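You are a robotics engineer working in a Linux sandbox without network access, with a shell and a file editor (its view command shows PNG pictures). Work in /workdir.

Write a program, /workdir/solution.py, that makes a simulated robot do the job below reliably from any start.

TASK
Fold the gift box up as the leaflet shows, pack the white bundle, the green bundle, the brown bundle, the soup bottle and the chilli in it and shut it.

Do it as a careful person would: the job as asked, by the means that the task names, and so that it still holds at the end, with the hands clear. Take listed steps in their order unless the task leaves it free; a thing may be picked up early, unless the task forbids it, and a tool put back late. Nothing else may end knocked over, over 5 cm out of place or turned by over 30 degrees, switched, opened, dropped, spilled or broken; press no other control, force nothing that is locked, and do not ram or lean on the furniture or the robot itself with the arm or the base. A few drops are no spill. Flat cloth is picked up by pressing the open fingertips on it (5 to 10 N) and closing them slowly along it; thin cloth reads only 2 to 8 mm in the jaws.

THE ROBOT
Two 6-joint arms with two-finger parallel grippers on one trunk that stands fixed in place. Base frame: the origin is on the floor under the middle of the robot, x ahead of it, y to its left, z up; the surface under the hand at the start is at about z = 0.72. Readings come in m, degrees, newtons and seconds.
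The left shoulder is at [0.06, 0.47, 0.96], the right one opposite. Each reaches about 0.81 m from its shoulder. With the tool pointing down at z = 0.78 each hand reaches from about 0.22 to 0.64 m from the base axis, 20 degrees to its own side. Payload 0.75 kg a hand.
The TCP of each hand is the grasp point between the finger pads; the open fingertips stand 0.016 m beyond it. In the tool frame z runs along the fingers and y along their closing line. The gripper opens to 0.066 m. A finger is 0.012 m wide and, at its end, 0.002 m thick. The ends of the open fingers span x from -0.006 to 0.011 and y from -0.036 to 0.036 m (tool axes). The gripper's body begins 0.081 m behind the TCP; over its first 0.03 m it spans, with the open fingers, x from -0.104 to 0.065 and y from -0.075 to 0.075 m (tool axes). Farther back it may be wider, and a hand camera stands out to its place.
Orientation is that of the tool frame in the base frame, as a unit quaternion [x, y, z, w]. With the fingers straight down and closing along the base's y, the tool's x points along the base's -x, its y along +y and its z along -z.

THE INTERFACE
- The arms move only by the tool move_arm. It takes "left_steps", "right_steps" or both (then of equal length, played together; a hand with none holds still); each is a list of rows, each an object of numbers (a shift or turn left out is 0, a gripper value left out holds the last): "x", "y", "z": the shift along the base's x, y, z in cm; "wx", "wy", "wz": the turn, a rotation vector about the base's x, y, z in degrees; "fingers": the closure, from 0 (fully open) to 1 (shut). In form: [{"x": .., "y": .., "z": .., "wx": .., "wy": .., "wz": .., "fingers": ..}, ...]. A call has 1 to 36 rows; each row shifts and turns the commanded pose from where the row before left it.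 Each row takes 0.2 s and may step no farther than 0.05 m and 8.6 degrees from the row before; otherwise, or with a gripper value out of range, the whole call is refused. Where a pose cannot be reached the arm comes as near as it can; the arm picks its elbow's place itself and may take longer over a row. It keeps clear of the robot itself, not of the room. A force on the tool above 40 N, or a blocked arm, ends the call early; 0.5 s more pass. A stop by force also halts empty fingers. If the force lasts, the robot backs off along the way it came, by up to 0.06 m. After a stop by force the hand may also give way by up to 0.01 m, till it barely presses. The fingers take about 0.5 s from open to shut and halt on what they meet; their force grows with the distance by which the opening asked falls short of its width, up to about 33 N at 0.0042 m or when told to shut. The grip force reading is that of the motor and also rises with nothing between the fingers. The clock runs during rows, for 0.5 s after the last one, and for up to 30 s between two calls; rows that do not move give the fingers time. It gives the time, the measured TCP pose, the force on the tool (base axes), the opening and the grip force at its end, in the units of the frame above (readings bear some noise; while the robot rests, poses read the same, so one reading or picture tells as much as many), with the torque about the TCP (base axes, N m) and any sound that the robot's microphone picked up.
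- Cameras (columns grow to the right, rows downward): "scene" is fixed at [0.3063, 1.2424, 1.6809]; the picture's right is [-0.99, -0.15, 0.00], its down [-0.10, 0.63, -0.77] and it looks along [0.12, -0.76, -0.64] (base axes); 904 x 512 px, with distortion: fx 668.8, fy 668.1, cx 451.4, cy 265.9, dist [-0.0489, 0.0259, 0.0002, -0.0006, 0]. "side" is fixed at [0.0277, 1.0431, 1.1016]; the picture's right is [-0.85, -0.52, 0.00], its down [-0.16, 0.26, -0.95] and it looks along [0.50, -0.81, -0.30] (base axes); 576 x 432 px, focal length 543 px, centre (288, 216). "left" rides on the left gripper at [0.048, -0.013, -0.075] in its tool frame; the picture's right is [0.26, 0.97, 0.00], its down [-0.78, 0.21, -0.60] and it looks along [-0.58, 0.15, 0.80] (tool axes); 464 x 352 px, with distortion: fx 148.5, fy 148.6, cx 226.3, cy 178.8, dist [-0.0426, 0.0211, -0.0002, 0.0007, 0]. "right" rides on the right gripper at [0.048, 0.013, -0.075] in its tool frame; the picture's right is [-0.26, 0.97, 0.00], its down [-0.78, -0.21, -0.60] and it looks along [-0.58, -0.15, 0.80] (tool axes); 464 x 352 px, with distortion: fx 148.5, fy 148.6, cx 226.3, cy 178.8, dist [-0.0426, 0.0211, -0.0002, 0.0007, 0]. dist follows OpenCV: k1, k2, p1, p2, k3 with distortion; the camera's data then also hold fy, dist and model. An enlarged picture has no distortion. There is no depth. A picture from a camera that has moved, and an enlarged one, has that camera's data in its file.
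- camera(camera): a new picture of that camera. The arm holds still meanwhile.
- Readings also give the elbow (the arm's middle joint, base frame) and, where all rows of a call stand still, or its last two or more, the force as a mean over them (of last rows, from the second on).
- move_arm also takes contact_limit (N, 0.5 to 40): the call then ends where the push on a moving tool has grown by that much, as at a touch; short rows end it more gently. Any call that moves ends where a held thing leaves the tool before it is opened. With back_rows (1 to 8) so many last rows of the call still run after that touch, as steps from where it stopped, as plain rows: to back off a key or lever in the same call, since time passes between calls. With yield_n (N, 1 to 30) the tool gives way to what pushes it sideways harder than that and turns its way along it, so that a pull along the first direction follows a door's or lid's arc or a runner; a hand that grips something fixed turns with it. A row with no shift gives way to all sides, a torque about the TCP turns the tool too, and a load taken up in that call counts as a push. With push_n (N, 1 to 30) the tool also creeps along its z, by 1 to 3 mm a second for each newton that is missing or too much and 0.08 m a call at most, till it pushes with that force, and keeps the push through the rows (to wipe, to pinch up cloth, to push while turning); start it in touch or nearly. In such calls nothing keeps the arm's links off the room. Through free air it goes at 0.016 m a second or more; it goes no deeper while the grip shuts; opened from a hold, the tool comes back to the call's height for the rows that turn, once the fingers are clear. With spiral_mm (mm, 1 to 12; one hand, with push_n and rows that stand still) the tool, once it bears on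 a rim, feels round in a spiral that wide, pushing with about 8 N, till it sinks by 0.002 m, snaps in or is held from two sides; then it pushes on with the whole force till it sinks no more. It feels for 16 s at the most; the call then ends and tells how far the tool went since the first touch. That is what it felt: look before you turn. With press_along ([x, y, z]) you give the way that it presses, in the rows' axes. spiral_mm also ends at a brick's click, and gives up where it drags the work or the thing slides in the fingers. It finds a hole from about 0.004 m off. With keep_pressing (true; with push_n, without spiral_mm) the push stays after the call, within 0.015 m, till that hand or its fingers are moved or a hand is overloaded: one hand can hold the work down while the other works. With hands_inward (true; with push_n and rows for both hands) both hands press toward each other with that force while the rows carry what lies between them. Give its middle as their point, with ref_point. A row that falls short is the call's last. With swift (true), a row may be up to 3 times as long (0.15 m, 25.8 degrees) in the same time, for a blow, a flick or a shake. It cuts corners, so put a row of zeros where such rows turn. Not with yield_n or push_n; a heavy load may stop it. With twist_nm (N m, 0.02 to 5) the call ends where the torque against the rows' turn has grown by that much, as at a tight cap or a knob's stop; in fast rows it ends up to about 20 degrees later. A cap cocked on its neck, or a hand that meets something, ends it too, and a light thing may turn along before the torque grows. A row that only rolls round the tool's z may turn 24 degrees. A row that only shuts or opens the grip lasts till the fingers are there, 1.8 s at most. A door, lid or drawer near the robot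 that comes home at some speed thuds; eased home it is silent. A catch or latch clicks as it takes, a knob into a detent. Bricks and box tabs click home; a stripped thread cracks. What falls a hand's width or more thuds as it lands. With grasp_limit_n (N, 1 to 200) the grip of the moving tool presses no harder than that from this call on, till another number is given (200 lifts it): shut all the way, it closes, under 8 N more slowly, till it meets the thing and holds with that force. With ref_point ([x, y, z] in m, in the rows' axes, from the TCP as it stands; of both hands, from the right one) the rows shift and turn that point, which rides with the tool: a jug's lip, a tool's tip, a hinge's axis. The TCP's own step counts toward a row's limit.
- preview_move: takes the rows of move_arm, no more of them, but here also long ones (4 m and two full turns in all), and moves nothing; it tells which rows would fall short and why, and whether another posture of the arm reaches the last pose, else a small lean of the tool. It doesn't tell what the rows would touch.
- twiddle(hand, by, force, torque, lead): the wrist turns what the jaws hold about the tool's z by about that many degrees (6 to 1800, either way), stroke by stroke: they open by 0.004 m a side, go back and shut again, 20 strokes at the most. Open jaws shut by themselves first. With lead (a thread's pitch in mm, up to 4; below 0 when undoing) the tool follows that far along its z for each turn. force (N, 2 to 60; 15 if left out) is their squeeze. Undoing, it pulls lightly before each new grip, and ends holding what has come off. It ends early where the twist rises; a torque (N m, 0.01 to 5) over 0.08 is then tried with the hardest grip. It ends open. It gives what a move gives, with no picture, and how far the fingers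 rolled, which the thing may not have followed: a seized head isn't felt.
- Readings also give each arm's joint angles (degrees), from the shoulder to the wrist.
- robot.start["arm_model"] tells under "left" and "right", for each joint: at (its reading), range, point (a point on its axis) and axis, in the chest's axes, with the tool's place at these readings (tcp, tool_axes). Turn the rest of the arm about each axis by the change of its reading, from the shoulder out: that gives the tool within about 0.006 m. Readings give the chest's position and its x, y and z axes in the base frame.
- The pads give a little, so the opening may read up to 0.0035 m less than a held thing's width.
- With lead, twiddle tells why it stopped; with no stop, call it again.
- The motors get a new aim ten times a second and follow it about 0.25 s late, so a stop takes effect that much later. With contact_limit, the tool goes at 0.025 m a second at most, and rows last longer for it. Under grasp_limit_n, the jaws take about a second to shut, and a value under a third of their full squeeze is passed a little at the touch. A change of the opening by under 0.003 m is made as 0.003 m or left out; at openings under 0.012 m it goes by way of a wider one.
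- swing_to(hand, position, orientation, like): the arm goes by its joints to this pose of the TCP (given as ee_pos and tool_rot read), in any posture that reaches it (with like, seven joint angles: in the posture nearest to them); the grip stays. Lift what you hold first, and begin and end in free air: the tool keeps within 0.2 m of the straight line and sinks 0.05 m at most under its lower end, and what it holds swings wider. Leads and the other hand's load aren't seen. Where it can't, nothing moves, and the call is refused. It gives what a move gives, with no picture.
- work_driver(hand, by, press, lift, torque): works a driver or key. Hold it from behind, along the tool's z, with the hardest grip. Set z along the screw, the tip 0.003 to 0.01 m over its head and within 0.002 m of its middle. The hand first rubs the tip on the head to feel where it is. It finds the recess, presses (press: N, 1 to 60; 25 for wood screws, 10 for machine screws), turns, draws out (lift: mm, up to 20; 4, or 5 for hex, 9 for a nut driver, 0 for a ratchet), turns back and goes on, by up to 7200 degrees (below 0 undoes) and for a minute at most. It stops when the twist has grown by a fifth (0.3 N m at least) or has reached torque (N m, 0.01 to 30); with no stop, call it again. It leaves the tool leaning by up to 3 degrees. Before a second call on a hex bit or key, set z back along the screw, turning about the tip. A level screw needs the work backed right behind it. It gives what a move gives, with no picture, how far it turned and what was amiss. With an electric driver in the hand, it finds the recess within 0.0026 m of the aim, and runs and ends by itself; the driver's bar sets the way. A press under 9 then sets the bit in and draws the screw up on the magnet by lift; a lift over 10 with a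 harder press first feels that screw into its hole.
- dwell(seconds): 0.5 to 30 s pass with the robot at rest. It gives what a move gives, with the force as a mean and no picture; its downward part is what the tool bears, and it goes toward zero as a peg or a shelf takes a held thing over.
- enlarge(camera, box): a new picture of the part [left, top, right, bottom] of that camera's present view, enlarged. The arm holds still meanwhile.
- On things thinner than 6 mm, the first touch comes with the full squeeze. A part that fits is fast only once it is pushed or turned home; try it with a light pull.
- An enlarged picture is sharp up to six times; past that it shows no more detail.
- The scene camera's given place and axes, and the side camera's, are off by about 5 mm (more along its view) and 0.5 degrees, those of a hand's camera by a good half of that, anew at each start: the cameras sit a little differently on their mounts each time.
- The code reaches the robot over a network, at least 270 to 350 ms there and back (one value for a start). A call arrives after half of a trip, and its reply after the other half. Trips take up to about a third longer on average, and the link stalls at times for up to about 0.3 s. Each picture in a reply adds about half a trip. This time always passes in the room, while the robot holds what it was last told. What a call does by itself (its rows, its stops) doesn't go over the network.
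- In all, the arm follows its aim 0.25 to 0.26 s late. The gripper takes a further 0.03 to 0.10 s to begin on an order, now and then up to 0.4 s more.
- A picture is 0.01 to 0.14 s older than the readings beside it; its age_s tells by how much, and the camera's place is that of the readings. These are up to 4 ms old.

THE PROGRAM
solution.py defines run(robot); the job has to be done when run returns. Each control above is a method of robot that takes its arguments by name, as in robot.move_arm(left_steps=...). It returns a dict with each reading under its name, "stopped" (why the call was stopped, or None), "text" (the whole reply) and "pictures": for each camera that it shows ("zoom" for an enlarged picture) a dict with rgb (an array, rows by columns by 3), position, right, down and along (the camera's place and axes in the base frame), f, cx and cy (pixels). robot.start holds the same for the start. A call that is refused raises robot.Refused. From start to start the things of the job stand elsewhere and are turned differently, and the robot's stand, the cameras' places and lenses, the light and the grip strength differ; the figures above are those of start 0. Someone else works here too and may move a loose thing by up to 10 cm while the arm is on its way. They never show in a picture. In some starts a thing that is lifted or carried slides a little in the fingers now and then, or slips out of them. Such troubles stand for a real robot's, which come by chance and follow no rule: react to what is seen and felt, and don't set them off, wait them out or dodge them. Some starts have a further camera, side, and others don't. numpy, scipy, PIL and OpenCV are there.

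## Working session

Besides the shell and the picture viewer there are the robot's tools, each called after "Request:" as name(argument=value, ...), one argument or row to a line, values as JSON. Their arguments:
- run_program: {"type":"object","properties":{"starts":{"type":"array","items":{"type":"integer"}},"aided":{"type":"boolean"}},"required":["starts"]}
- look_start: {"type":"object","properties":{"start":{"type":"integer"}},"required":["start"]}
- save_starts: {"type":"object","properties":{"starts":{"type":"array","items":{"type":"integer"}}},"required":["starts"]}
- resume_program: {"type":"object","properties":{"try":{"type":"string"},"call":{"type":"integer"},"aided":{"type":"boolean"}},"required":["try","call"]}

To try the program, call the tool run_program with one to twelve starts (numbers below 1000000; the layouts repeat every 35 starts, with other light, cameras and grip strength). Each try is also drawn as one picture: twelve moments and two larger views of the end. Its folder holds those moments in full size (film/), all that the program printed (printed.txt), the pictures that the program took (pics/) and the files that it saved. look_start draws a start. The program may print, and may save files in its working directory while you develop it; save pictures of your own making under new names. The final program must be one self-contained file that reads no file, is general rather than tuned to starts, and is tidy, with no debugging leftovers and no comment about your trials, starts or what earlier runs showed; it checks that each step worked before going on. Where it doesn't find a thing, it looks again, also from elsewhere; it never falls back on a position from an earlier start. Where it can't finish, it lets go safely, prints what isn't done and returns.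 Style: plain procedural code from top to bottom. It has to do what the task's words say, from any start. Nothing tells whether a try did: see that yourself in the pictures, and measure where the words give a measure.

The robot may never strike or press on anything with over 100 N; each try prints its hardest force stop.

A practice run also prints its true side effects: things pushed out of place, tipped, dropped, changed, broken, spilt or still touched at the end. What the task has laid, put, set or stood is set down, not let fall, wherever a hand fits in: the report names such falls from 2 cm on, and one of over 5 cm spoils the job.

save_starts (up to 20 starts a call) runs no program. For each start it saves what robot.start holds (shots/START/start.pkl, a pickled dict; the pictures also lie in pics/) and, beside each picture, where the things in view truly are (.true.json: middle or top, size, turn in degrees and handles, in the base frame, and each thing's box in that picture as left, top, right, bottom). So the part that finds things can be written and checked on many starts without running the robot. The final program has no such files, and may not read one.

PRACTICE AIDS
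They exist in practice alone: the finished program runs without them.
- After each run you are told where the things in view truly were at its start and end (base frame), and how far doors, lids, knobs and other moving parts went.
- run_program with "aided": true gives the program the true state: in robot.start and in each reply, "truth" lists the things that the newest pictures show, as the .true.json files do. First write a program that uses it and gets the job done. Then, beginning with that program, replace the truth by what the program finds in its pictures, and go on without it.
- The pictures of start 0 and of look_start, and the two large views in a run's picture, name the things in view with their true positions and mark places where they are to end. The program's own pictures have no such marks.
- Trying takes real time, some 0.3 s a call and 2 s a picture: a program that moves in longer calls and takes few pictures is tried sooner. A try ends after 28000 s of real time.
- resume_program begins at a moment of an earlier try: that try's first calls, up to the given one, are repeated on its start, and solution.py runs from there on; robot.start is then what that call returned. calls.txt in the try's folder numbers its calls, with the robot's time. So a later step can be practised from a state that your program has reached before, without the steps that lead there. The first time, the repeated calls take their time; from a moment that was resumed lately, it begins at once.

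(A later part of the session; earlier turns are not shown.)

```bash
cd /workdir/src && cat e_fold.py
```

```text
# ------------------------------------------------------------------------------------------ folding

# For each part of the work: where the box lies (x, y, yaw), so that both arms reach what they have to,
# and the hand, the spot, the tool's axes and the opening with which it is slid there.
SIDES_STATION = (393, 85, 5), "left", (15, 108), pointing(-90), OPEN
FRONT_STATION = (380, 0, 0), "left", (0, 25), pointing(90, 0, 20), 40
LID_STATION = (403, -72, 0), "right", (0, -10), pointing(90, 0, -12), OPEN


def hold(hand, spot, R, width, force=20):
    """Press the fingertips on flat card."""
    hover(hand, (*spot, 120), R, OPEN)
    move(hand, at((*spot, 70), R, width), at((*spot, 15), R))
    work(hand, at((*spot, 3), R), step=3)
    press(hand, force)
    require(finger(hand)[2] < 10, f"the {hand} hand did not get down to the card")


def way_to_station():
    return state["station"][0] - np.array([state["box"][key] for key in POSE])


def slide(station):
    """Drag the box to a station under the fingertips. It turns only while it slides, so zigzag."""
    state["station"] = goal, hand, spot, R, width = station
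    for slack in np.linspace(1, 1.5, 8):
        hover(hand, (*spot, 120), R, OPEN)
        way = way_to_station()
        if length(way[:2]) < 6 * slack and abs(way[2]) < 2 * slack:
            return
        hold(hand, spot, R, width, 12)
        point = finger(hand)
        strokes = 2 * int(np.ceil(abs(way[2]) / 8)) if abs(way[2]) > 1.5 else 1
        aims = [at(point, R)]
        for left in reversed(range(strokes)):
            state["box"].update(zip(POSE, goal - way * left / strokes + [0, 55 * (left % 2), 0]))
            start, end = aims[-1], at(point, R)
            push = 3.3 * (end["p"] - start["p"]) / length(end["p"] - start["p"]) - 12 * UP
            aims += [over(aim["p"], aim["R"], push=push) for aim in (start, end)]
        work(hand, *aims[1:], step=12, turn=3)
        work(hand, at(point + (point - finger(hand)) * [1, 1, 0], R, push=push @ box_frame()[0]), step=5)
        press(hand, 0)
        rise(hand, 120)
    raise Trouble("the box can't be slid into place")


def crease(name, along):
    """A point of a panel's crease on the table, the way out from it and the panel's depth."""
    panel = PANELS[name]
    out = np.cross(UP, panel["axis"])
    hinge = panel["hinge"] + np.abs(panel["axis"]) * along
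    return hinge, out, ((panel["outline"] - hinge[:2]) @ out[:2]).max()


def pry(hand, name, along, heading):
    """Lift a flat panel's edge: one finger stands on the crease, the other rocks the edge up."""
    hinge, out, depth = crease(name, along)
    inner = -np.sign(pointing(heading)[:, 1] @ out) / 2
    width, point = depth + 11, hinge - 6 * out

    def leaning(angle):
        return pointing(heading, *(angle * out[:2]))

    for lean, force in ((3, 12), (4.2, 12), (2, 12), (3, 10), (5.2, 12), (3, 15), (1, 12), (3.5, 12)):
        R, y = leaning(lean), inner * width
        hover(hand, point + 100 * UP, R, width, y)
        move(hand, at(point + 25 * UP, R, y=y))
        move(hand, at(point + 10 * UP, R, y=y), step=8)
        work(hand, at(point + 3 * UP, R, y=y), step=2)
        press(hand, 20, y)
        grip(hand, 0, force)
        y = inner * opening(hand)
        pivot = finger(hand, y)
        caught = -6 < opening(hand) - depth < 9
        if caught:
            R = leaning(-36)
            angles = (*np.arange(lean, -1.2, -0.4), -36)
            work(hand, *[at(pivot, leaning(angle), y=y, push=-21 * UP) for angle in angles], turn=3)
            caught = opening(hand) > depth - 10
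        if caught:
            move(hand, at(pivot, R, width, y, push=-10 * UP), at(pivot + 8 * UP, R, y=y),
                 at(pivot + 80 * UP, leaning(-15), y=y))
            state["box"][name] = 16
            return
        press(hand, 0)
        rise(hand, 100)
        if length(way_to_station() * [1, 1, 3]) > 12:
            rest(hand)
            slide(state["station"])
    raise Trouble(f"the {name} panel can't be lifted off the table")


def push_over(hand, name, along, R, end, force=0, seconds=0):
    """Hook a finger under a pried panel, push it over to the angle end, press it there and let go."""
    hinge, out, depth = crease(name, along)
    y = OPEN / 2 * np.sign(R[:, 1] @ out)
    start = state["box"][name]

    def ray(angle):
        return out * np.cos(np.radians(angle)) + UP * np.sin(np.radians(angle))

    def behind(angle):
        reach, below = np.interp(angle, [60, 100], [depth, depth - 9]), np.interp(angle, [60, 100], [16, 0])
        point = hinge + reach * ray(angle) + (HALF_CARD - below) * UP - HALF_CARD * ray(angle + 90)
        return np.maximum(point, [-np.inf, -np.inf, 3])

    outside = hinge + out * (depth * ray(start) @ out + 8)
    move(hand, at(outside + 80 * UP, R, OPEN, y))
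    move(hand, at(outside + max(5, behind(start)[2]) * UP, R, y=y), step=15)
    work(hand, *[at(behind(angle), R, y=y, push=2.5 * ray(max(angle, 60) + 90))
                 for angle in np.linspace(start, end, 12)], step=6)
    if force:
        work(hand, at(behind(end + 8), R, y=y, push=(2.5 + 0.1 * force) * ray(end + 90) - 0.9 * force * UP))
    if seconds:
        wait(seconds)
    clear = behind(0.5 * end) + 5 * out
    move(hand, *[at(point, R, y=y) for point in (behind(110), behind(90), clear, clear + 60 * UP)], step=12)


def fold_up(name, along, R, wanted, attempts):
    """Overfold a pried panel with the left hand until it stays at the wanted angle or beyond."""
    hinge, out, _ = crease(name, along)
    lookout = hinge - 25 * out + 130 * UP
    hover("left", lookout, R, OPEN)
    for attempt in attempts:
        push_over("left", name, along, R, *attempt)
        state["box"][name] = wanted + 5
        state["box"].update({ear: -40 for ear, panel in PANELS.items() if panel["parent"] == name})
        hover("left", lookout, R, OPEN)
        if state["box"][name] >= wanted:
            return
    raise Trouble(f"the {name} does not stay up")


def twist_ear(hand, name, heading):
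    """Take an ear of a standing side by its faces and turn it in, well past the right angle."""
    hinge = PANELS[name]["hinge"]
    s, t = np.sign(hinge[:2])

    def on_ear(angle, height=36):
        turn = rz(s * t * angle)
        return hinge + turn @ [0, t * 36, height], turn @ pointing(heading)

    for _ in range(3):
        hover(hand, *on_ear(-12, 110), OPEN)
        move(hand, at(*on_ear(-12, 80)), at(*on_ear(-12)), step=15)
        grip(hand, 0, 25)
        held = 0.7 < opening(hand) < 8
        if held:
            work(hand, *[at(*on_ear(angle)) for angle in np.linspace(-12, 160, 25)], turn=8)
            held = opening(hand) > 0.7
            work(hand, *[at(*on_ear(angle)) for angle in np.linspace(160, 88, 10)], turn=8)
        grip(hand, 30)
        rise(hand, 110)
        if held:
            state["box"][name] = 83
            return
    raise Trouble(f"the {name} can't be turned in")


def raise_sides():
    slide(SIDES_STATION)
    rest("left")
    calibrate(NEAR_STANDS)
    pry("left", "far side", 45, -90)
    pry("left", "near side", 0, -90)
    rest("left")
    hold("right", (15, -70), pointing(-90, 0, -30), 20)
    for name, along in (("near side", 20), ("far side", 40)):
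        fold_up(name, along, pointing(90, 0, 10), 89, [(140, 20, 15), (142, 21, 30), (144, 21, 30)])


def turn_ears_in():
    twist_ear("left", "far back ear", -90)
    twist_ear("left", "near back ear", 90)
    rise("right", 110)
    rest("right")
    slide(FRONT_STATION)
    hold("left", (0, 25), pointing(90, 0, 20), 40)
    twist_ear("right", "far front ear", 90)
    twist_ear("right", "near front ear", -90)
    rise("left", 130)


FRONT_U = 60  # where along the front wall the right hand works


def roll_front_wall():
    """Lift the front wall with shut fingers, then open them to push the inner wall over and down."""
    def ray(angle):
        return rx(-angle) @ [0, -1, 0]

    pry("right", "inner", 0, 0)
    hold("left", (0, 25), pointing(90, 0, 28), 40)
    foot, top, inner_top = np.array([(FRONT_U, -81.5, 1.5), (FRONT_U, -81.5, 54.7), (FRONT_U, -74.7, 54.7)])
    R = pointing(0, 0, -42)
    hover("right", (FRONT_U, -207, 90), R, OPEN)
    grip("right", 0)
    move("right", at((FRONT_U, -207, 60), R), at((FRONT_U, -207, 5), R), step=15)
    move("right", at((FRONT_U, -188, 4), R), step=5)
    work("right", *[at(foot + np.interp(a, [0, 60], [104, 92]) * ray(a), R, push=1.5 * ray(max(a, 45) + 90))
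                    for a in np.linspace(5, 88, 16)], step=10)
    R = pointing(0, 0, -25)
    work("right", at(top + 40 * ray(95), R, 0, push=1.5 * ray(190)),
         at(top + 40 * ray(110), R, 56, 28, push=2 * ray(200)),
         *[at(top + 40 * ray(a), R, y=28, push=3 * ray(a + 90)) for a in np.linspace(120, 177, 6)], step=6)
    aims = []
    for a in np.linspace(180, 245, 12):
        point = inner_top + np.interp(a, [180, 245], [34, 42]) * ray(a - 2)
        width = point[1] + 84 + np.interp(a, [180, 210], [10, 0])
        R = pointing(0, 0, np.interp(a, [180, 240], [-25, 0]))
        aims.append(at(point, R, width, width / 2, push=4 * ray(a + 90)[2] * UP))
    work("right", *aims, step=4)
    work("right", at((FRONT_U, -74, 12), pointing(0)))
    grip("right", 0)
    for _ in range(10):
        wait(2)
        if opening("right") < 11:
            break
    require(7 < opening("right") < 14, "the inner wall did not fold down")
    state["box"].update({"front": 90, "top": 78, "inner": 101, "far side": 89, "near side": 89,
                         "far front ear": 90, "near front ear": 90})


def lock_front_wall():
    """Pinch the double wall at its foot, press on its top and ease the pinch till the tabs click."""
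    R = pointing(90, -20, 8)
    grip("right", 19)
    work("right", at((FRONT_U, -74, 9), pointing(0), push=-3 * UP))
    grip("right", 0)
    work("right", at(finger("right"), pointing(0), push=-6 * UP))
    rise("left", 90)
    move("left", at((-60, -76, 85), R, 0))
    move("left", at((-60, -76, 66), R), step=8)
    work("left", at((-60, -76, 60), R, push=-10 * UP), at((-60, -76, 56), R, push=(0, 2, -20)), step=3)
    for force in (9, 7, 5, 4, 3):
        if state["clicks"] >= 2:
            break
        grip("right", 0, force)
        wait(2)
    move("left", at((-60, -76, 60), R), at((-60, -60, 110), R))
    grip("right", 40)
    rise("right", 110)
    require(state["clicks"] >= 2, "the tabs did not click home")


def raise_wings_and_flap():
    """The wings must stand square to pass inside the walls; the flap's spring is to hold the lid shut."""
    rest("left")
    slide(LID_STATION)
    rest("right")
    pry("left", "far wing", 240, -90)
    pry("left", "near wing", 240, -90)
    pry("left", "flap", 0, 0)
    hold("right", (-40, 175), pointing(-90, 0, -30), 0)
    for name in ("near wing", "far wing"):
        fold_up(name, 250, pointing(90, 0, 10), 88, [(168, 5), (168, 12, 5), (168, 18, 15)])
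    fold_up("flap", 60, pointing(0), 63, [(135,), (145,), (155,)])
    rise("right", 130)
    rest("left")


def on_lid(back, lid, along, above=0):
    """A point of the lid, at these angles of the back wall's and the lid's creases."""
    return np.array([0, 81.5, HALF_CARD]) + rx(back) @ ([0, 53.2, 0] + rx(lid) @ [0, along, above])


def on_flap(back, lid, flap, along, above=0):
    return on_lid(back, lid, 153.1) + rx(back + lid + flap) @ [0, along, above]


def lift_lid():
    """Hold the front wall down, lift the lid by its flap, then get under it and push it upright."""
    R = pointing(0, 0, -35)
    hover("right", (0, -79, 120), R, OPEN)
    move("right", at((0, -79, 90), R, 0), at((0, -79, 66), R))
    work("right", at((0, -79, 57), R, push=-10 * UP), step=3)
    require(abs(finger("right")[2] - 57) < 6, "the right hand missed the front wall's top")

    def by_flap(back, along=22):
        return on_flap(back, back / 2, 65, along), pointing(0, 0, 25 - 1.5 * back)

    hover("left", *by_flap(0, 110), OPEN)
    move("left", at(*by_flap(0, 80), 50), at(*by_flap(0)))
    grip("left", 0, 25)
    work("left", *[at(*by_flap(a), push=0.7 * rx(a) @ UP) for a in np.linspace(0, 40, 10)], step=15)
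    work("left", *[at(*by_flap(a)) for a in np.linspace(40, 15, 5)], step=15)
    held = 0.7 < opening("left") < 8
    grip("left", 50)
    move("left", at(*by_flap(15, 85)))
    require(held, "the lid's flap was not in the fingers")
    R = pointing(0, 0, 42)
    move("left", at((0, 350, 130), pointing(0, 0, 10), 0), at((0, 310, 15), R))
    move("left", at((0, 270, 15), R), step=10)
    aims = []
    for back, lid in np.linspace((14, 0), (88, 30), 14):
        along, above = np.interp(back + lid, [20, 70], [138, 125]), np.interp(back + lid, [20, 70], [-20, -2])
        aims.append(at(on_lid(back, lid, along, above), R, push=0.7 * rx(back + lid) @ UP))
    work("left", *aims, at(on_lid(88, 35, 95, -2), R), step=15)


def shut_lid():
    """One left finger backs the box and one lowers the lid, while the right hand guides the flap in."""
    def astride(lid, force=1.2):
        return at(on_lid(88, lid, 61, -2), pointing(0, 0, min(45, 98 - lid)), OPEN, -OPEN / 2,
                  push=force * rx(88 + lid) @ UP)

    def lower(first, last):
        work("left", *[astride(lid) for lid in np.linspace(first, last, 8)], step=8)

    R = pointing(0, 0, -35)
    lower(42, 52)
    move("right", at((0, -79, 58), R), at((0, -85, 66), R), at((0, -140, 90), R))
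    lower(52, 65)
    move("right", at(on_flap(88, 64, 30, 55), R), at(on_flap(88, 64, 40, 30, -3), R))
    work("right", *[at(on_flap(88, 64, a, 30, -3), R, push=np.interp(a, [70, 110], [0, 1.5]) * rx(153 + a) @ UP)
                    for a in np.linspace(40, 106, 12)], at((0, -66, 64), R, push=(0, 1.2, 0)), step=4)
    lower(65, 79)
    work("right", at((0, -85, 65), R), step=4)
    move("right", at((0, -150, 130), R, OPEN))
    lower(79, 91)
    work("left", astride(91, 5))
    rise("left", 150)
    rest("left")
    state["box"].update(back=88, lid=92, flap=88)
    hover("right", (0, -20, 200), pointing(0, 0, -10), OPEN)
    rest("right")


def let_go():
    """Stop pushing, open the fingers and lift the hands clear."""
    for hand in HANDS:
        try:
            press(hand, 0)
            grip(hand, min(OPEN, opening(hand) + 20))
            rise(hand, 160)
        except (Trouble, state["robot"].Refused) as trouble:
            print(f"The {hand} hand could not be lifted clear: {trouble}")


def look_around():
    rest("right")
    calibrate(FAR_STANDS)


def pack_things():
    for name in THINGS:
        bring(name, pack=True)


STEPS = [look_around, clear_table, raise_sides, turn_ears_in, roll_front_wall, lock_front_wall,
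         raise_wings_and_flap, pack_things, lift_lid, shut_lid]


def begin(robot):
    state.clear()
    state.update(robot=robot, reply=robot.start, clicks=0, rounds=[], searches=0, things={},
                 box=dict(zip(POSE, SIDES_STATION[0])))
    for hand in HANDS:
        state[hand] = dict(errors=np.zeros(16), width=opening(hand))
        start_afresh(hand)


def run(robot):
    begin(robot)
    for number, step in enumerate(STEPS):
        try:
            step()
        except (Trouble, robot.Refused) as trouble:
            left = ", ".join(step.__name__.replace("_", " ") for step in STEPS[number:])
            print(f"Stopped: {trouble}. Not done: {left}.")
            return let_go()
    print("The box is folded, packed and shut.")
```

```bash
cd /workdir/src && cat c_find.py d_carry.py
```

```text
# --------------------------------------------------------------------------------------- the things

def strip(first, last, inner, outer):
    """Points (as complex numbers) from first to last along a thing and from inner to outer on both sides."""
    along = first + (last - first) * (np.arange(61) + 0.5) / 61
    across = inner + (outer - inner) * (np.arange(61) * 0.382 % 1)
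    return np.r_[along + 1j * across, along - 1j * across]


def arc(first, last, inner, outer):
    """Points between two angles and two radii."""
    return (inner + (outer - inner) * (np.arange(122) * 0.382 % 1)) * 1j ** (np.linspace(first, last, 122) / 90)


def bundle(band, noodles, edge, v):
    looks = [(band, strip(-20, 20, 0, 12), 0.45), (band, strip(-20, 20, 12, 20), -1),
             (band, strip(20, 35, 0, 12), -0.5), (band, strip(-35, -20, 0, 12), -0.5),
             (noodles, strip(20, 85, 0, 12), 0.45), (noodles, strip(-85, -20, 0, 12), 0.45),
             (edge, strip(-85, 85, 0, 12), 0), (edge, strip(-85, 85, 12, 17), -1)]
    return dict(size=(170, 24), height=16, slot=(0, v), looks=looks)


# Each thing, in the order of packing: its length and width, the height at which it is seen, its place
# in the box, and its looks: a tone, points on it, and the least share of that tone (if below 0, the most).
THINGS = {
    "white bundle": bundle("red", "pale", "cream", -42),
    "green bundle": bundle("dark green", "green", "green", -13),
    "brown bundle": bundle("blue", "brown", "brown", 16),
    "soup bottle": dict(size=(94, 32), height=22, slot=(28, 51), looks=[
        ("red", strip(30, 47, 0, 9), 0.2), ("red", strip(30, 47, 9, 18), -0.3), ("dark", strip(16, 28, 0, 15), 0.25),
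        ("dark", strip(-45, 16, 12, 16), 0.3), ("pale", strip(-40, 14, 0, 12), 0.55),
        ("dark", strip(-47, -41, 0, 15), 0.15), ("dark", strip(-45, 28, 17, 22), -1)]),
    "chilli": dict(size=(36, 36), height=26, slot=(-53, 51), looks=[
        ("red", arc(0, 360, 14.5, 18), 0.14), ("pale", arc(0, 360, 7, 14), 0.65), ("red", arc(0, 360, 19, 24), -0.2),
        *[("pink", arc(first, first + 120, 14.5, 18), 0.17) for first in range(0, 360, 90)]]),
}
SURVEY_STANDS = [(480, -300, 210, -90, 0, -30), (520, -180, 210, -45, 21, -21), (360, -120, 210, -90, 0, -30),
                 (480, -480, 210, 0, 30, 0), (440, 0, 210, -90, 0, -30), (520, -300, 210, 45, 11, 11),
                 (380, -300, 190, 0, 25, 0), (520, -480, 210, 45, 21, 21), (440, -60, 170, 45, 0, 0)]
# What the open fingers leave of the right camera's picture, in focal lengths; the left one is its mirror.
PAST_THE_FINGERS = np.array([(-1.7, -1.3), (1.7, -1.3), (1.7, -0.37), (0.3, -0.35), (0.3, -0.2), (0.95, 1.2),
                             (-0.48, 1.2), (-0.27, -0.16), (-0.38, -0.2), (-0.92, 0.22), (-1.7, 0.39)])


def tones(view):
    """How much each pixel has of each tone, from 0 to 1."""
    def ramp(value, none, full):
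        return np.clip((value - none) / (full - none), 0, 1).astype(np.float32)

    logs = np.log(cv2.GaussianBlur(view["rgb"].astype(np.float32), (0, 0), 0.5) + 10)
    r, g, b = np.moveaxis(logs - np.percentile(logs[:len(logs) // 2], 70, axis=(0, 1)), 2, 0)
    green, pale = ramp(np.minimum(g - r, g - b), 0.06, 0.16), ramp(b, -0.85, -0.5)
    clear = np.zeros(r.shape, np.float32)
    corners = PAST_THE_FINGERS * [HANDS[view["hand"]], 1] * view["focus"] + view["centre"]
    return {"red": ramp(r - g, 0.35, 0.75), "pink": ramp(r - g, 0.1, 0.45), "blue": ramp(b - g, 0.12, 0.35),
            "green": green, "dark green": green * ramp(r - b, 0.25, 0.05), "dark": ramp(r, -0.4, -1),
            "brown": ramp(r - b, 0.12, 0.3) * ramp(r - g, 0, 0.1) * ramp(b, -0.5, -0.8), "pale": pale,
            "cream": pale * ramp(r - b + 0.3 * r, -0.2, 0.2), "clear": cv2.fillPoly(clear, [corners.astype(np.int32)], 1)}


def match_thing(view, name):
    """The pose (x, y, yaw) at which the thing's looks match the view best, and each look's margin."""
    thing, low, step = THINGS[name], (190, -680), 1.5
    long, wide = thing["size"]
    grid = table_grid(low, (800, 400), step, thing["height"])
    pixels = project(view, grid)
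    flat = {tone: sample(image, pixels) for tone, image in tones(view).items()}
    flat["clear"] *= length(grid - view["place"]) < 1.8 * (view["place"][2] - thing["height"])

    def share_of(image, points, poses):
        spots = poses[:, :1] + 1j * poses[:, 1:2] + points * 1j ** (poses[:, 2:] / 90)
        return sample(image * flat["clear"], (np.stack([spots.real, spots.imag], -1) - low) / step + 0.5).mean(1)

    def margins(poses, every=1):
        for tone, points, bound in thing["looks"]:
            share = share_of(flat[tone], points[::every], poses) / (share_of(1, points[::every], poses) + 0.01)
            yield (share if bound >= 0 else -share) - bound

    def best_of(poses, every=1):
        return poses[[sum(margin + 4 * np.minimum(margin, 0) for margin in margins(poses, every)).argmax()]]

    tone, points, _ = thing["looks"][0]
    blobs = cv2.GaussianBlur(flat[tone] * flat["clear"], (0, 0), 9)[::3, ::3]
    seeds = grid[::3, ::3].reshape(-1, 3)[np.argsort(cv2.GaussianBlur(blobs, (0, 0), 8) - blobs, axis=None)[:800]]
    pose = best_of(np.concatenate([seeds * [1, 1, 0] - points.mean().real * rz(yaw)[:, 0] + yaw * UP
                                   for yaw in range(0, 360, 10 if long > wide else 360)]), 7)
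    for reach in (4, 3, 2, 2, 1, 1, 0.5):
        pose = best_of(pose + np.array(list(itertools.product((0, -reach, reach), repeat=3))) * [1, 1, long > wide])
    in_sight = share_of(1, strip(-long / 2, long / 2, 0, wide / 2), pose)
    return pose[0], np.concatenate([*margins(pose), 2 * (in_sight - 0.85)])


def survey(names, first=0):
    """Find the things from high up, looking from further places while one of them is in doubt."""
    best = dict.fromkeys(names, -np.inf)
    for stand in np.roll(SURVEY_STANDS, -first, 0):
        doubtful = [name for name in names if best[name] < 0.04]
        if doubtful:
            swing("right", over(stand[:3], pointing(*stand[3:]), OPEN))
            view = take_view("right")
        for name in doubtful:
            pose, margins = match_thing(view, name)
            if margins.min() > best[name]:
                best[name], state["things"][name] = margins.min(), pose
    for name in names:
        require(best[name] > -0.12, f"the {name} can't be found")


GRASP_HEIGHT = 9
CARRY_HEIGHT = 85
LOOK_HEIGHT = 110


def tool_for(heading, pitch, roll=0):
    """The tool across a thing that lies along heading, tipped along it by pitch and aside by roll."""
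    return rz(heading) @ rx(roll) @ DOWN @ ry(pitch)


def lookout(spot, R):
    """The aim from which the tool points at a spot on the table."""
    return over(np.r_[spot[:2], 0] + R[:, 2] * LOOK_HEIGHT / R[2, 2], R, OPEN)


def strain(hand, spot, R):
    """How awkward it is to bring the tip down at a spot on the table; infinite if it can't be done."""
    points = np.array([(*spot, GRASP_HEIGHT), (*spot, LOOK_HEIGHT), lookout(spot, R)["p"]])
    angles = [solve(hand, point, R) for point in points]
    x, y, z = (HULL @ R.T + points[0]).T
    meets_robot = ((x < 195) & (z < 150)).any()
    if meets_robot or z.min() < 26 or any(q is None or abs(q[5]) > 160 for q in angles):
        return np.inf
    low = angles[0]
    near_leaflet = np.maximum(0, np.minimum(x - 560 - 0.4 * z, y + 100)).max()
    return near_leaflet / 3 + 4 * max(0, low[1] - 62) + max(0, 25 - low[4]) + abs(low[5]) / 30


def grasps(hand, name):
    """The ways (heading, pitch, roll) in which the hand can take the thing, the easiest first."""
    x, y, yaw = state["things"][name]
    long, wide = THINGS[name]["size"]
    headings = (yaw, yaw + 180) if long > wide else range(0, 360, 30)
    rolls = (0, -8, 8, -16, 16) if long > wide else (0,)
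    ways = itertools.product(headings, (0, -10, 10, -20, 20, -30, -38, -43), rolls)
    costs = {way: strain(hand, (x, y), tool_for(*way)) + abs(way[1]) + 3 * abs(way[2]) for way in ways}
    return sorted((way for way in costs if costs[way] < np.inf), key=costs.get)


def spine(name, pose):
    """Points along the middle of a thing that lies at (x, y, yaw)."""
    long, wide = THINGS[name]["size"]
    return np.array(pose[:2]) + np.outer(np.linspace(-0.5, 0.5, 9), rz(pose[2])[:2, 0]) * (long - wide)


def in_the_way(name, pose, margin=0):
    """Whether the thing lies where the blank or a low hand passes during the folding."""
    x, y = spine(name, pose).T
    return ((x < 590 + margin) & (y > -228 - margin) | (abs(x - 440) < 50 + margin) & (y > -350 - margin)).any()


def free_places(hand, name):
    """Places with room for the thing: out of the way for the right hand, in its reach for the left."""
    if hand == "right":
        places = itertools.product(range(-520, -230, 15), range(310, 550, 15), (0, 90, 45, -45))
    else:
        places = itertools.product(range(-90, 0, 15), range(300, 470, 20), (0, -45, -90, 45))
    others = [spine(other, pose) for other, pose in state["things"].items() if other != name]
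    others = np.concatenate(others + [rims(state["box"])[0][::3, :2]])
    for y, x, yaw in places:
        points = spine(name, (x, y, yaw))
        if hand == "right" and in_the_way(name, (x, y, yaw), 10) or points[:, 0].min() < 280:
            continue
        if length(points[:, None] - others).min() > 58:
            yield x, y, yaw


def slot(name):
    """The thing's place in the box. The round jar is set down with the fingers closing along u."""
    axes, origin = box_frame()
    long, wide = THINGS[name]["size"]
    x, y, _ = origin + axes @ [*THINGS[name]["slot"], 0]
    return x, y, state["box"]["yaw"] + (0 if long > wide else 90)


def level_route(start, end, pitch):
    """Aims that carry a thing level from one pose (x, y, heading) to another."""
    return [over((x, y, CARRY_HEIGHT), tool_for(heading, pitch)) for x, y, heading in np.linspace(start, end, 4)]


def plan_carry(hand, name, places):
    """A grasp of the thing and the first of the places (x, y, heading) it can be set down at, or None."""
    x, y, _ = state["things"][name]
    places = list(places)
    for heading, pitch, roll in grasps(hand, name)[:12]:
        q = solve(hand, np.array([x, y, CARRY_HEIGHT]), tool_for(heading, pitch, roll))
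        for *spot, yaw in places:
            turn = (yaw - heading + 90) % 180 - 90
            for goal in (heading + turn, heading + turn - np.copysign(180, turn)):
                if strain(hand, spot, tool_for(goal, pitch)) < 25:
                    route = level_route((x, y, heading), (*spot, goal), pitch)[2 if roll else 1:]
                    if straight_path(hand, q, np.zeros(6), 0, route, 40, 10):
                        return (heading, pitch, roll), (*spot, goal), route
    return None


def look_at_thing(hand, name, R):
    """Measure the thing from just above it. Tells whether it lies about where it was thought to."""
    make_room(hand)
    swing(hand, lookout(state["things"][name], R))
    pose, margins = match_thing(take_view(hand), name)
    if margins.min() < 0:
        rise(hand, 150)
        make_room("right")
        state["searches"] += 1
        survey([name], state["searches"])
        return False
    moved = length(pose[:2] - state["things"][name][:2])
    state["things"][name] = pose
    return moved < 15


def drag_nearer(name):
    """Press on a thing that lies too far off to be taken, and pull it toward the nearer shoulder."""
    ways = {hand: np.r_[state["things"][name][:2] - shoulder(hand)[:2], 0] for hand in HANDS}
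    hand = min(HANDS, key=lambda hand: length(ways[hand]))
    out = ways[hand] / length(ways[hand])
    R = tool_for(np.degrees(np.arctan2(out[1], out[0])), -np.interp(length(ways[hand]), [540, 710], [0, 40]))
    if look_at_thing(hand, name, R):
        top = np.r_[state["things"][name][:2], 20]
        move(hand, over(top + 50 * UP, R, 0), over(top + 14 * UP, R))
        work(hand, over(top, R, push=-5 * UP), step=3)
        work(hand, over(top - 80 * out, R, push=-5 * UP - 2 * out), step=8)
        press(hand, 0)
        rise(hand, LOOK_HEIGHT)
        state["things"][name] -= 80 * out


def take(hand, name, grasp, gap):
    """Close the fingers on the thing and lift it. Tells whether it is in the hand."""
    x, y, _ = state["things"][name]
    wide = THINGS[name]["size"][1]
    R = tool_for(*grasp)
    height = max(GRASP_HEIGHT, 2 + (wide / 2 + gap) * abs(R[2, 1]))
    swing(hand, over((x, y, LOOK_HEIGHT), R, wide + 2 * gap))
    move(hand, over((x, y, 42), R))
    move(hand, over((x, y, height), R), step=10)
    grip(hand, 0, 12)
    if abs(opening(hand) - wide) > 7:
        grip(hand, opening(hand) + 2 * gap)
        rise(hand, LOOK_HEIGHT)
        return False
    rise(hand, CARRY_HEIGHT)
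    return opening(hand) > 10


def set_down(hand, place, pitch, floor):
    x, y, heading = place
    R = tool_for(heading, pitch)
    move(hand, over((x, y, CARRY_HEIGHT), R), over((x, y, 45), R))
    if opening(hand) > 10:
        move(hand, over((x, y, floor + GRASP_HEIGHT), R), step=10)
        grip(hand, opening(hand) + 7)
    rise(hand, LOOK_HEIGHT)


def make_room(hand):
    """Rest the other arm, so that this one has the middle of the table."""
    other = "left" if hand == "right" else "right"
    if abs(tip_pose(other, state[other]["goal"])[0][1]) < 280:
        rest(other)


def is_packed(name):
    x, y, yaw = state["things"][name]
    long, wide = THINGS[name]["size"]
    off = in_box_frame(np.array([x, y, 0]))[:2] - THINGS[name]["slot"]
    askew = abs((yaw - state["box"]["yaw"] + 90) % 180 - 90)
    return abs(off[0]) < 5.5 and abs(off[1]) < 8 and (long == wide or askew < 7)


def bring(name, pack):
    """Put the thing into the box, or else out of the way within easy reach of the right hand."""
    for _ in range(12):
        hand, plan = "right", plan_carry("right", name, [slot(name)]) if pack else None
        into_box = plan is not None
        for helper in ("right", "left"):
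            if plan is None:
                hand, plan = helper, plan_carry(helper, name, free_places(helper, name))
        if plan is None:
            drag_nearer(name)
            continue
        grasp, place, route = plan
        yaw = state["things"][name][2]
        if not look_at_thing(hand, name, tool_for(*grasp)):
            continue
        x, y, new_yaw = state["things"][name]
        turned = (new_yaw - yaw + 90) % 180 - 90
        grasp = grasp[0] + turned, *grasp[1:]
        if abs(turned) > 8 or strain(hand, (x, y), tool_for(*grasp)) == np.inf:
            continue
        cramped = pack and np.abs(in_box_frame(np.array([x, y, 0]))).max() < 85
        if not take(hand, name, grasp, 5 if cramped else 10):
            continue
        move(hand, *route, turn=8)
        if into_box:
            see_box(hand)
            x, y, yaw = slot(name)
            place = x, y, place[2] + (yaw - place[2] + 90) % 180 - 90
        set_down(hand, place, grasp[1], 2 * HALF_CARD if into_box else 0)
        state["things"][name] = np.array(place, float)
        arrived = look_at_thing(hand, name, tool_for(place[2], grasp[1]))
        if into_box:
            see_box(hand)
        if arrived and (is_packed(name) if pack else hand == "right"):
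            return
    raise Trouble(f"the {name} can't be brought to its place")


def clear_table():
    """Move the things away from where the box is folded, the nearest to the right arm first."""
    for _ in range(4):
        survey(THINGS)
        distance = {name: length(pose[:2] - shoulder("right")[:2]) for name, pose in state["things"].items()}
        names = [name for name, pose in state["things"].items() if in_the_way(name, pose) or distance[name] > 575]
        for name in sorted(names, key=distance.get):
            bring(name, pack=False)
        if not names:
            return rest("right")
    raise Trouble("the table can't be cleared")
```

```bash
cd /workdir/src && for f in shim.py x_full.py ed.py off.py dry.py t3.py; do echo "=== $f"; cat $f; done; ls ../runs | tail -30; ls ../dev
```

```text
=== shim.py


# ===== development shim (not part of the final program)
import pickle, traceback, sys, time
np.set_printoptions(suppress=True, linewidth=200, precision=1)
D = dict(n=0, truth={}, now={}, last=[], views=[], snaps={}, off=np.zeros(3), cheat=(), dry=False, t0=time.time())
TRUE = {'front':'front wall','top':'wall top','inner':'inner wall','back':'back wall','flap':'lid flap','far wing':'right lid wing','near wing':'left lid wing'}
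SHORT = {n:''.join(w[0] for w in n.split()).upper() if ' ' in n else n[:2].title() for n in PANELS}
def say(*a):
    with open('out.txt','a') as f: print(*a,file=f)
def true_box(T):
    if 'gift box' not in T: return {}
    c=np.array(T['gift box']['centre'])*1000; b=dict(x=c[0],y=c[1],yaw=T['gift box']['yaw'])
    for n in list(PANELS)[1:]:
        t=T.get('gift box '+TRUE.get(n,n.replace('far','right').replace('near','left')))
        if t: b[n]=t['now']
    if 'gift box lid' in T and 'back' not in b:
        p=(np.array(T['gift box lid']['pivot'])*1000-c)@rz(b['yaw']); a=np.degrees(np.arctan2(p[2],p[1]-81.5)); b['back']=a if a>2 else 0
    return b
def true_thing(n): t=D['truth'][n]; return np.array([t['centre'][0]*1000,t['centre'][1]*1000,t['yaw']*(n!='chilli')])
def snap(): D['snaps'][D['n']]=pickle.dumps(({k:v for k,v in state.items() if k!='robot'},{k:D[k] for k in('n','truth','off')}))
class Spy:
    def __init__(z,r): z.r=r; z.Refused=r.Refused; z.start=z.note(r.start,0)
    def note(z,r,k=1):
        D['n']+=k; r=dict(r)
        if 'truth' in r: D['now']={t['name']:t for t in r.pop('truth')}; D['truth'].update(D['now'])
        if 'left_ee_pos' in r and k:
            x=[l[:170] for l in r['text'].split('\n') if not l.startswith(('t:','left_','right_','chest','left joints','right joints','truth')) and 'stops so far' not in l]
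            if x and not r.get('pictures'): say(D['n'],'!',x)
        return r
    def __getattr__(z,n): return lambda **k:z.note(getattr(z.r,n)(**k))
def where():
    f=sys._getframe(2); c=[]
    while f and f.f_code.co_name!='run':
        if f.f_code.co_name not in('work','move','play','press','wrapped','hover','see_box','take_view'): c.append('%s:%d'%(f.f_code.co_name[:9],f.f_lineno-f.f_code.co_firstlineno))
        f=f.f_back
    return c[0] if c else ''
def changes():
    b=true_box(D['now']); a=['%s%d'%(SHORT[k],round(v)) for k,v in b.items() if k in SHORT and abs(v)>.7]
    if b: a.insert(0,'[%d,%d,%d,t%d]'%(b['x'],b['y'],b['yaw'],D['now']['gift box']['tilt']))
    new=[x for x in a if x not in D['last']]; key=lambda x:re.match(r'\D+',x.replace('-','')).group(); D['last']=[x for x in D['last'] if key(x) not in map(key,new)]+new
    return ' '.join(new)
def show(h):
    q=joints(h); p,R,J=forward(h,q); Jt=(J[:3]+np.cross(J[3:].T,R@TIP).T).T/STIFFNESS[:,None]
    F=(state[h]['load'][:3]-np.linalg.lstsq(Jt,np.radians(q-state[h]['goal']),rcond=None)[0])@box_frame()[0]; p=finger(h); g=in_box_frame(tip_pose(h,state[h]['goal'])[0])
    say(D['n'],where(),('%s(%.0f %.0f %.1f) e(%.0f %.0f %.0f) f(%.0f %.0f %.0f) w%.1f'%(h[0].upper(),*p,*(p-g),*F,opening(h))).replace('-0 ','0 ').replace('-0)','0)'),changes())
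def traced(f):
    def wrapped(h,*a,**k):
        try: return f(h,*a,**k)
        finally: show(h)
    return wrapped
work,grip=traced(work),traced(grip)
play0=play
def play(*a): play0(*a); snap()
take_view0=take_view
def take_view(h):
    v=take_view0(h); D['views'].append(dict(v,n=D['n'],tag=where(),prior=dict(state['box']),things=dict(state['things']),truth=dict(D['truth']),now=list(D['now']),width=opening(h),off=D['off'])); snap(); return v
fit_outline0=fit_outline
def fit_outline(*a): r=fit_outline0(*a); D['q']=r[2:]; return r
see_box0=see_box
def see_box(h):
    if D['dry']: return
    prior=dict(state['box'])
    if 'box' in D['cheat']: state['box']=fit_box(take_view(h),prior,(12,5,3)) or dict(prior,x=prior['x']+99)
    else: see_box0(h)
    b,t=state['box'],true_box(D['now'])
    if not t: return say(D['n'],where(),'see',h[0],'%d/%.2f'%D['q'],' '.join('%s%.0f'%(SHORT.get(k,k),v) for k,v in b.items() if k not in SHORT or abs(v-prior[k])>2))
    e=np.array([b[k]-t[k] for k in('x','y','yaw')])-D['off']; bad=[k for k in b if k in SHORT and k in t and abs(b[k]-t[k])>3]
    say(D['n'],where(),'see',h[0],'%d/%.2f'%D['q'],e,' '.join('%s%.0f/%.0f'%(SHORT[k],b[k],t[k]) for k in bad))
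    if 'box' in D['cheat']:
        if length(e[:2])>3 or abs(e[2])>1.2: b.update(zip(('x','y','yaw'),np.array([t[k] for k in('x','y','yaw')])+D['off']))
        b.update({k:t.get(k,prior[k]) for k in b if k in SHORT})
    snap()
match_thing0=match_thing
def match_thing(view,n):
    if D['dry']: return state['things'].get(n,true_thing(n)),np.ones(1)
    r,m=match_thing0(view,n); w=where()
    if n in D['now'] and (m.min()>0 or 'look' in w):
        e=r-true_thing(n)-D['off']; e[2]=(e[2]+90)%180-90; say(D['n'],w,'spot',n,e,'%.2f@%d'%(m.min(),m.argmin()))
    elif 'look' in w: say(D['n'],w,'spot',n,r,'%.2f@%d'%(m.min(),m.argmin()))
    return r,m
solve_errors0=solve_errors
def solve_errors(rounds):
    r=solve_errors0(rounds); t=true_box(D['truth']); b=state['box']
    if t: D['off']=np.array([b['x']-t['x'],b['y']-t['y'],0])
    say(D['n'],'cal %.1f'%r,[sum(s['hand']==h for s in rounds[-1]) for h in HANDS],np.array(list(b.values())),D['off'],*[state[h]['errors'][10:13] for h in HANDS]); return r
plan_carry0=plan_carry
def plan_carry(h,n,p):
    r=plan_carry0(h,n,p)
    if r: say(D['n'],'plan',h,n,state['things'][n].round(),np.round(r[0]),np.round(r[1]))
    return r
def resume(run,n):
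    a,b=pickle.loads(pickle.load(open(f'/workdir/runs/{run}/snaps.pkl','rb'))[n]); state.update(a); D.update(b)
def steps(first=0,last=99):
    for s in STEPS[first:last]:
        say('==',s.__name__,D['n'],'t%.0f'%state['reply']['t']); s(); snap()
def run(robot):
    robot=Spy(robot)
    if 'left_ee_pos' in robot.start: begin(robot)
    state['robot']=robot
    try: main()
    except Exception as e:
        say('FAIL',D['n'],repr(e)[:300],' '.join('%s:%d'%(f.name,f.lineno) for f in traceback.extract_tb(e.__traceback__)[2:]),changes())
    else: say('DONE',D['n'],'t%.0f'%state['reply']['t'],{SHORT.get(k,k):round(v) for k,v in true_box(D['now']).items()})
    finally:
        if not D['dry']: pickle.dump(D['views'],open('views.pkl','wb')); pickle.dump(D['snaps'],open('snaps.pkl','wb'))
=== x_full.py
def main():
    D['cheat']=('box',)
    steps()
=== ed.py
import re
def sub(f,a,b,n=1):
    s=open(f).read(); assert s.count(a)>=1 and (n==0 or s.count(a)==n),(f,a,s.count(a)); open(f,'w').write(s.replace(a,b))
def func(f,name,text):
    s=open(f).read(); m=re.search(r'(?ms)^def %s\(.*?(?=^\S|\Z)'%name,s); assert m,name
    open(f,'w').write(s[:m.start()]+(text.strip('\n')+'\n\n\n' if text else '')+s[m.end():])
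A,B,C,D,E='a_arms.py b_box.py c_find.py d_carry.py e_fold.py'.split()
=== off.py
import pickle,glob,json,time,sys,os
for f in sorted(glob.glob('/workdir/src/[a-e]_*.py')): exec(compile(open(f).read(),f,'exec'))
sys.path.insert(0,'/workdir/dev'); from mont import mont
np.set_printoptions(suppress=True,linewidth=200,precision=1)
def fresh():
    state.clear(); state.update(clicks=0,rounds=[],box=dict(x=380,y=220,yaw=0),things={},**{h:dict(errors=np.zeros(16),width=OPEN) for h in HANDS})
def draw(view,box,k=2,im=None,col=(0,0,255)):
    if im is None: im=cv2.resize(view['rgb'][...,::-1],None,fx=k,fy=k,interpolation=cv2.INTER_CUBIC)
    for q in project(view,rims(box)[0]): cv2.circle(im,tuple(map(int,(q*k-.5)*16)),8,col,-1,cv2.LINE_AA,4)
    return im
def load(run):
    fresh(); V=pickle.load(open(f'/workdir/runs/{run}/views.pkl','rb')); S=pickle.load(open(f'/workdir/runs/{run}/snaps.pkl','rb')); state.update(pickle.loads(S[max(S)])[0]); return V
exec(''.join(l for l in re.findall(r'(?ms)^(TRUE =.*?\n|SHORT =.*?\n|def true_box.*?return b\n)',open('/workdir/src/shim.py').read())))
=== dry.py
import sys,pickle,json,os,numpy as np
os.chdir('/workdir/tmp')
for s in map(int,sys.argv[1:]):
    open('out.txt','w').close(); G={}; exec(compile(open('/workdir/solution.py').read(),'solution.py','exec'),G); S=G['state']
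    class Dry:
        Refused=KeyError
        def __init__(z):
            z.start=pickle.load(open(f'/workdir/shots/{s}/start.pkl','rb')); z.pics=z.start.pop('pictures'); z.r=dict(z.start,text='t:',stopped=None)
            z.start['truth']=[t for c in z.pics for t in json.load(open(f'/workdir/shots/{s}/pics/000_{c}.true.json'))['things']]
        def move_arm(z,**k):
            for h in('left','right'):
                q=S[h]['goal']; z.r[h+'_ee_pos']=G['forward'](h,q)[0]/1000+[0,0,.72]; z.r[h+'_joint angles']=np.insert(q,2,0)
                for row in k.get(h+'_steps',[]):
                    if 'fingers' in row:
                        w=66*(1-row['fingers']); f=sys._getframe()
                        while f and w==0:
                            n=f.f_code.co_name; w={'twist_ear':2,'lift_lid':2,'roll_front_wall':10}.get(n,0) or (n=='pry' and f.f_locals['depth']+2) or (n=='take' and f.f_locals['wide']); f=f.f_back
                        z.r[h+'_gripper_width']=w/1000
                    assert np.linalg.norm([row.get(a,0) for a in 'xyz'])<5 and np.linalg.norm([row.get('w'+a,0) for a in 'xyz'])<8.6,row
            z.r['t']+=1+.2*max(len(k.get(h+'_steps',[])) for h in('left','right')); S['clicks']+=1
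            return dict(z.r)
        def dwell(z,seconds): z.r['t']+=seconds; return dict(z.r)
        def camera(z,camera): return dict(pictures={camera:z.pics[camera]})
    def cal(stands):
        if not S['rounds']: S['rounds']=[0]; S['box']={k:v for k,v in G['true_box'](G['D']['truth']).items() if k in('x','y','yaw')}
        for h in stands:
            for st in stands[h]:
                if G['solve'](h,np.array(st[:3]),G['pointing'](*st[3:])) is None: print('bad stand',h,st)
            G['rest'](h)
    G['calibrate']=cal; G['D']['dry']=True; G['snap']=lambda:0; G['run'](Dry()); L=open('out.txt').read().split('\n')
    if os.environ.get('P'): print('\n'.join(l for l in L if os.environ['P'] in l))
    print(s,L[-2][:250])
=== t3.py
exec(open('/workdir/src/off.py').read())
ims=[]; out=[]
for run in '048_start0 048_start3 048_start13 048_start16 049_start6 049_start9 049_start10 049_start11 049_start18 049_start19'.split():
    V=load(run)
    for h in HANDS:
        L=[v for v in V[:12] if v['hand']==h]; g=np.percentile([v['rgb'].mean(2) for v in L],80,axis=0).astype(np.float32)
        v=dict(L[0],place=state[h]['mount'][0],axes=state[h]['mount'][1]); C=np.array([(11,-33,16),(11,33,16.)]); px=project(v,C); got=[]
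        for s,p in zip((1,-1),px):
            grid=table_grid(p-20,p+20,.25)[...,:2]; w=sample(g,grid); dark=w<(w.min()+np.percentile(w,80))/2
            k=np.where(dark,grid@[s,-1],-1e9).argmax(); q=grid.reshape(-1,2)[k]; got.append(q)
            im=cv2.cvtColor(w.astype(np.uint8),8); cv2.circle(im,(int(k%w.shape[1]),int(k//w.shape[1])),2,(0,0,255),-1); ims.append(im)
        r=least_squares(lambda x:np.r_[(project(dict(v,place=v['place']+x[:3],axes=matrix(x[3:])@v['axes']),C)-got).ravel()/.3,x/[3,3,3,.3,.3,.3]],np.zeros(6))
        print(run,h[0],r.x,state[h]['errors'][10:13],len(state['rounds'])); out.append(np.r_[r.x[:3],state[h]['errors'][10:13]-r.x[:3]])
print(np.mean(out,0),np.std(out,0),state['left']['mount'][0],state['right']['mount'][0]); mont(ims[:16],8,'/workdir/tmp/m.png',130)
032_start9
033_start9
034_start9
035_start9
036_start9
037_start9
038_start9
039_start9
040_start9
041_start9
042_start9
043_start9
044_start9
045_start9
046_start9
047_start9
048_start0
048_start11
048_start13
048_start16
048_start19
048_start3
048_start6
048_start9
049_start10
049_start11
049_start18
049_start19
049_start6
049_start9
box.py
cal.py
dry.py
e1.py
e2.py
e3.py
e4.py
e5.py
e6.py
e7.py
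e8.py
e9.py
fold.py
kin.py
last
lib.py
lib0.py
mk
mont.py
mot.py
mot0.py
plot.py
top.py
```

```bash
cd /workdir && tail -22 runs/049_start10/out.txt | cut -c1-220; ls runs/037_start9; tail -30 runs/037_start9/out.txt 2>/dev/null | cut -c1-200; cat dev/last
```

```text
456 twist_ear:12 R(-110 -114 34.1) e(-1 -1 -2) f(0 -1 3) w1.7 NFE-13
457 twist_ear:15 R(-88 -44 34.0) e(2 0 -2) f(-1 -1 3) w2.0 NS88 NFE156
458 twist_ear:17 R(-66 -80 34.4) e(0 0 -2) f(0 0 1) w1.7 [377,-2,2,t0] NS89 NFE88
459 twist_ear:18 R(-66 -80 35.1) e(0 0 -1) f(0 0 1) w29.9 NFE83
== roll_front_wall 461 t1090
464 pry:11 see r 58/1.00 [-1.8  0.  -0.4] 
467 pry:14 R(-1 -169 2.9) e(-1 -1 2) f(1 1 -3) w66.1 [378,-2,2,t0]
468 pry:15 R(-1 -170 2.8) e(0 0 1) f(1 1 -22) w65.3 
469 pry:16 R(-1 -170 2.7) e(0 -1 1) f(1 1 -23) w52.2 [378,-6,2,t0]
470 pry:23 R(0 -165 19.3) e(0 0 0) f(-1 -1 -19) w49.3 To3 In35
474 hold:2 see l 171/0.99 [ 0.9 -0.1 -0.5] 
476 hold:4 L(2 25 5.9) e(2 0 3) f(1 -1 -3) w40.0 [380,-4,2,t0] In13
477 hold:5 L(2 25 5.6) e(0 0 1) f(0 -1 -22) w40.0 
480 roll_fron:9 see r 138/0.99 [-0.5  2.7 -1. ] 
481 roll_fron:10 R(62 -208 89.6) e(0 -1 0) f(0 0 0) w0.0 
484 roll_fron:13 R(58 -82 93.2) e(-2 3 0) f(0 0 0) w0.0 [381,-3,2,t0] Fr79 To8 In25 FS86 FFE88 NS88
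485 roll_fron:16 R(58 -61 47.4) e(-2 6 2) f(0 0 -5) w56.0 Fr90 To47 In44 FS87 FFE91
486 ! ['stopped in row 13 (right hand): the held thing left the tool; the commanded pose is now the measured one']
487 roll_fron:25 R(63 -70 20.2) e(3 0 3) f(0 0 -3) w27.8 To98 In54 FS90 FFE90 NS90
488 roll_fron:26 R(63 -70 19.9) e(3 4 8) f(1 1 -7) w27.8 To97
489 roll_fron:27 R(64 -72 20.2) e(4 2 8) f(1 1 -6) w20.9 [382,-2,2,t0] Fr89 To96 In64
FAIL 499 Trouble('the inner wall did not fold down') steps:1449 roll_front_wall:1200 require:25 [383,-1,2,t0] To83 In83
calls.txt
film
film.png
log.pkl
out.txt
pics
printed.txt
solution.py
160 up R(57 -80 94.2) e(-3 5 1) f(0.1 0.7 -0) Fz2 w0  391 -1 721 y4 t0 F79 T8 I26 RS81 LS81 RF87
161 over R(58 -61 45.8) e(-2 5 1) f(-0.5 -1.3 -3) Fz5 w57   F91 T34 I59 RF95
162 down R(61 -63 36.7) e(1 7 19) f(3.4 2.4 -16) Fz23 w36  392 0 721 y4 t0 F90 T22 I105 RS83 LS83 RF91
164 grip f27 R(63 -69 34.9) e(3 5 23) f(3.6 2.8 -17) Fz16 w24  393 0 721 y4 t0 T30 I114 RS85 LS85
165  R(65 -73 34.3) e(5 1 22) f(3.2 3.1 -16) Fz11 w13  394 0 721 y5 t0 T41 I124 RS87 LS87 RF90
166  R(65 -75 32.6) e(5 -1 21) f(3.4 3.5 -16) Fz11 w8  394 1 721 y5 t0 T56 I122 RS88 LS88
167 grip f2 R(67 -72 30.0) e(7 2 18) f(1.3 1.5 -12) Fz5 w18   T44 I116
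168 low R(64 -72 11.5) e(4 2 2) f(-0.5 -0.3 -5) Fz3 w18   T47 I122
169 grip f27 R(64 -76 9.4) e(4 -2 0) f(0.9 1.3 -5) Fz3 w8   T58
170 ease R(63 -76 9.3) e(0 0 -0) f(0.9 0.6 -7) Fz8 w8   T59 I121
173 above L(-58 -75 64.8) e(2 1 -1) f(-0.2 -0.1 0) Fz1 w0  394 1 722 y5 t0 T60 I120 LF90
174 top L(-59 -74 60.2) e(1 2 4) f(1.3 -1.4 -24) Fz23 w0   
175 grip f10 R(64 -76 7.2) e(0 0 -2) f(1.3 1.1 -6) Fz7 w9   T77 I104 RS89 LS89
   wait 2 0 F90 T80 I101 RS89 LS89 RF90 LF90 RB82 LB84 ['heard: click, click']
176  L(-58 -72 58.2) e(2 4 2) f(1.3 -1.5 -24) Fz23 w0   T80 I101
177 grip f8 R(64 -76 6.9) e(0 0 -2) f(1.6 1.4 -6) Fz6 w9   
   wait 2 0 F90 T80 I101 RS89 LS89 RF90 LF90 RB82 LB84 []
178  L(-58 -72 58.2) e(2 4 2) f(1.4 -1.8 -24) Fz24 w0   
179 grip f7 R(64 -76 6.9) e(0 0 -2) f(1.6 1.4 -6) Fz5 w9   
   wait 2 0 F90 T80 I101 RS89 LS89 RF90 LF90 RB82 LB84 []
180  L(-58 -72 58.2) e(2 4 2) f(1.4 -1.8 -24) Fz23 w0   
181 grip f4 R(64 -76 6.9) e(0 0 -2) f(1.6 1.4 -6) Fz4 w9   
   wait 2 0 F90 T80 I100 RS89 LS89 RF90 LF90 RB82 LB84 []
182  L(-58 -72 58.2) e(2 4 2) f(1.4 -1.8 -24) Fz23 w0   I100
183 grip f4 R(64 -76 6.8) e(0 0 -3) f(1.6 1.4 -6) Fz4 w9   
   wait 2 0 F90 T80 I100 RS89 LS89 RF90 LF90 RB82 LB84 []
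184  L(-58 -72 58.2) e(2 4 2) f(1.4 -1.8 -24) Fz24 w0   
185 grip f0 R(63 -77 3.0) e(-1 -1 -6) f(1.6 1.3 -4) Fz1 w40   I99
186 off L(-59 -61 110.6) e(1 -1 1) f(-0.5 1.1 0) Fz-2 w0  394 1 721 y5 t0 
187 risen R(66 -74 79.6) e(2 1 -0) f(1.1 0.9 -1) Fz-2 w40  394 1 722 y5 t0 
#!/bin/bash
# last [cols width]: the newest run's log and a montage of its zooms
d=$(ls -d /workdir/runs/* | tail -1); echo $d; cut -c1-200 $d/out.txt | tail -${N:-80}; tail -5 $d/printed.txt
ls $d/pics/*_zoom.png >/dev/null 2>&1 && python3 /workdir/dev/mont.py ${1:-3} ${2:-480} g=0.8 $d/pics/*_zoom.png
```

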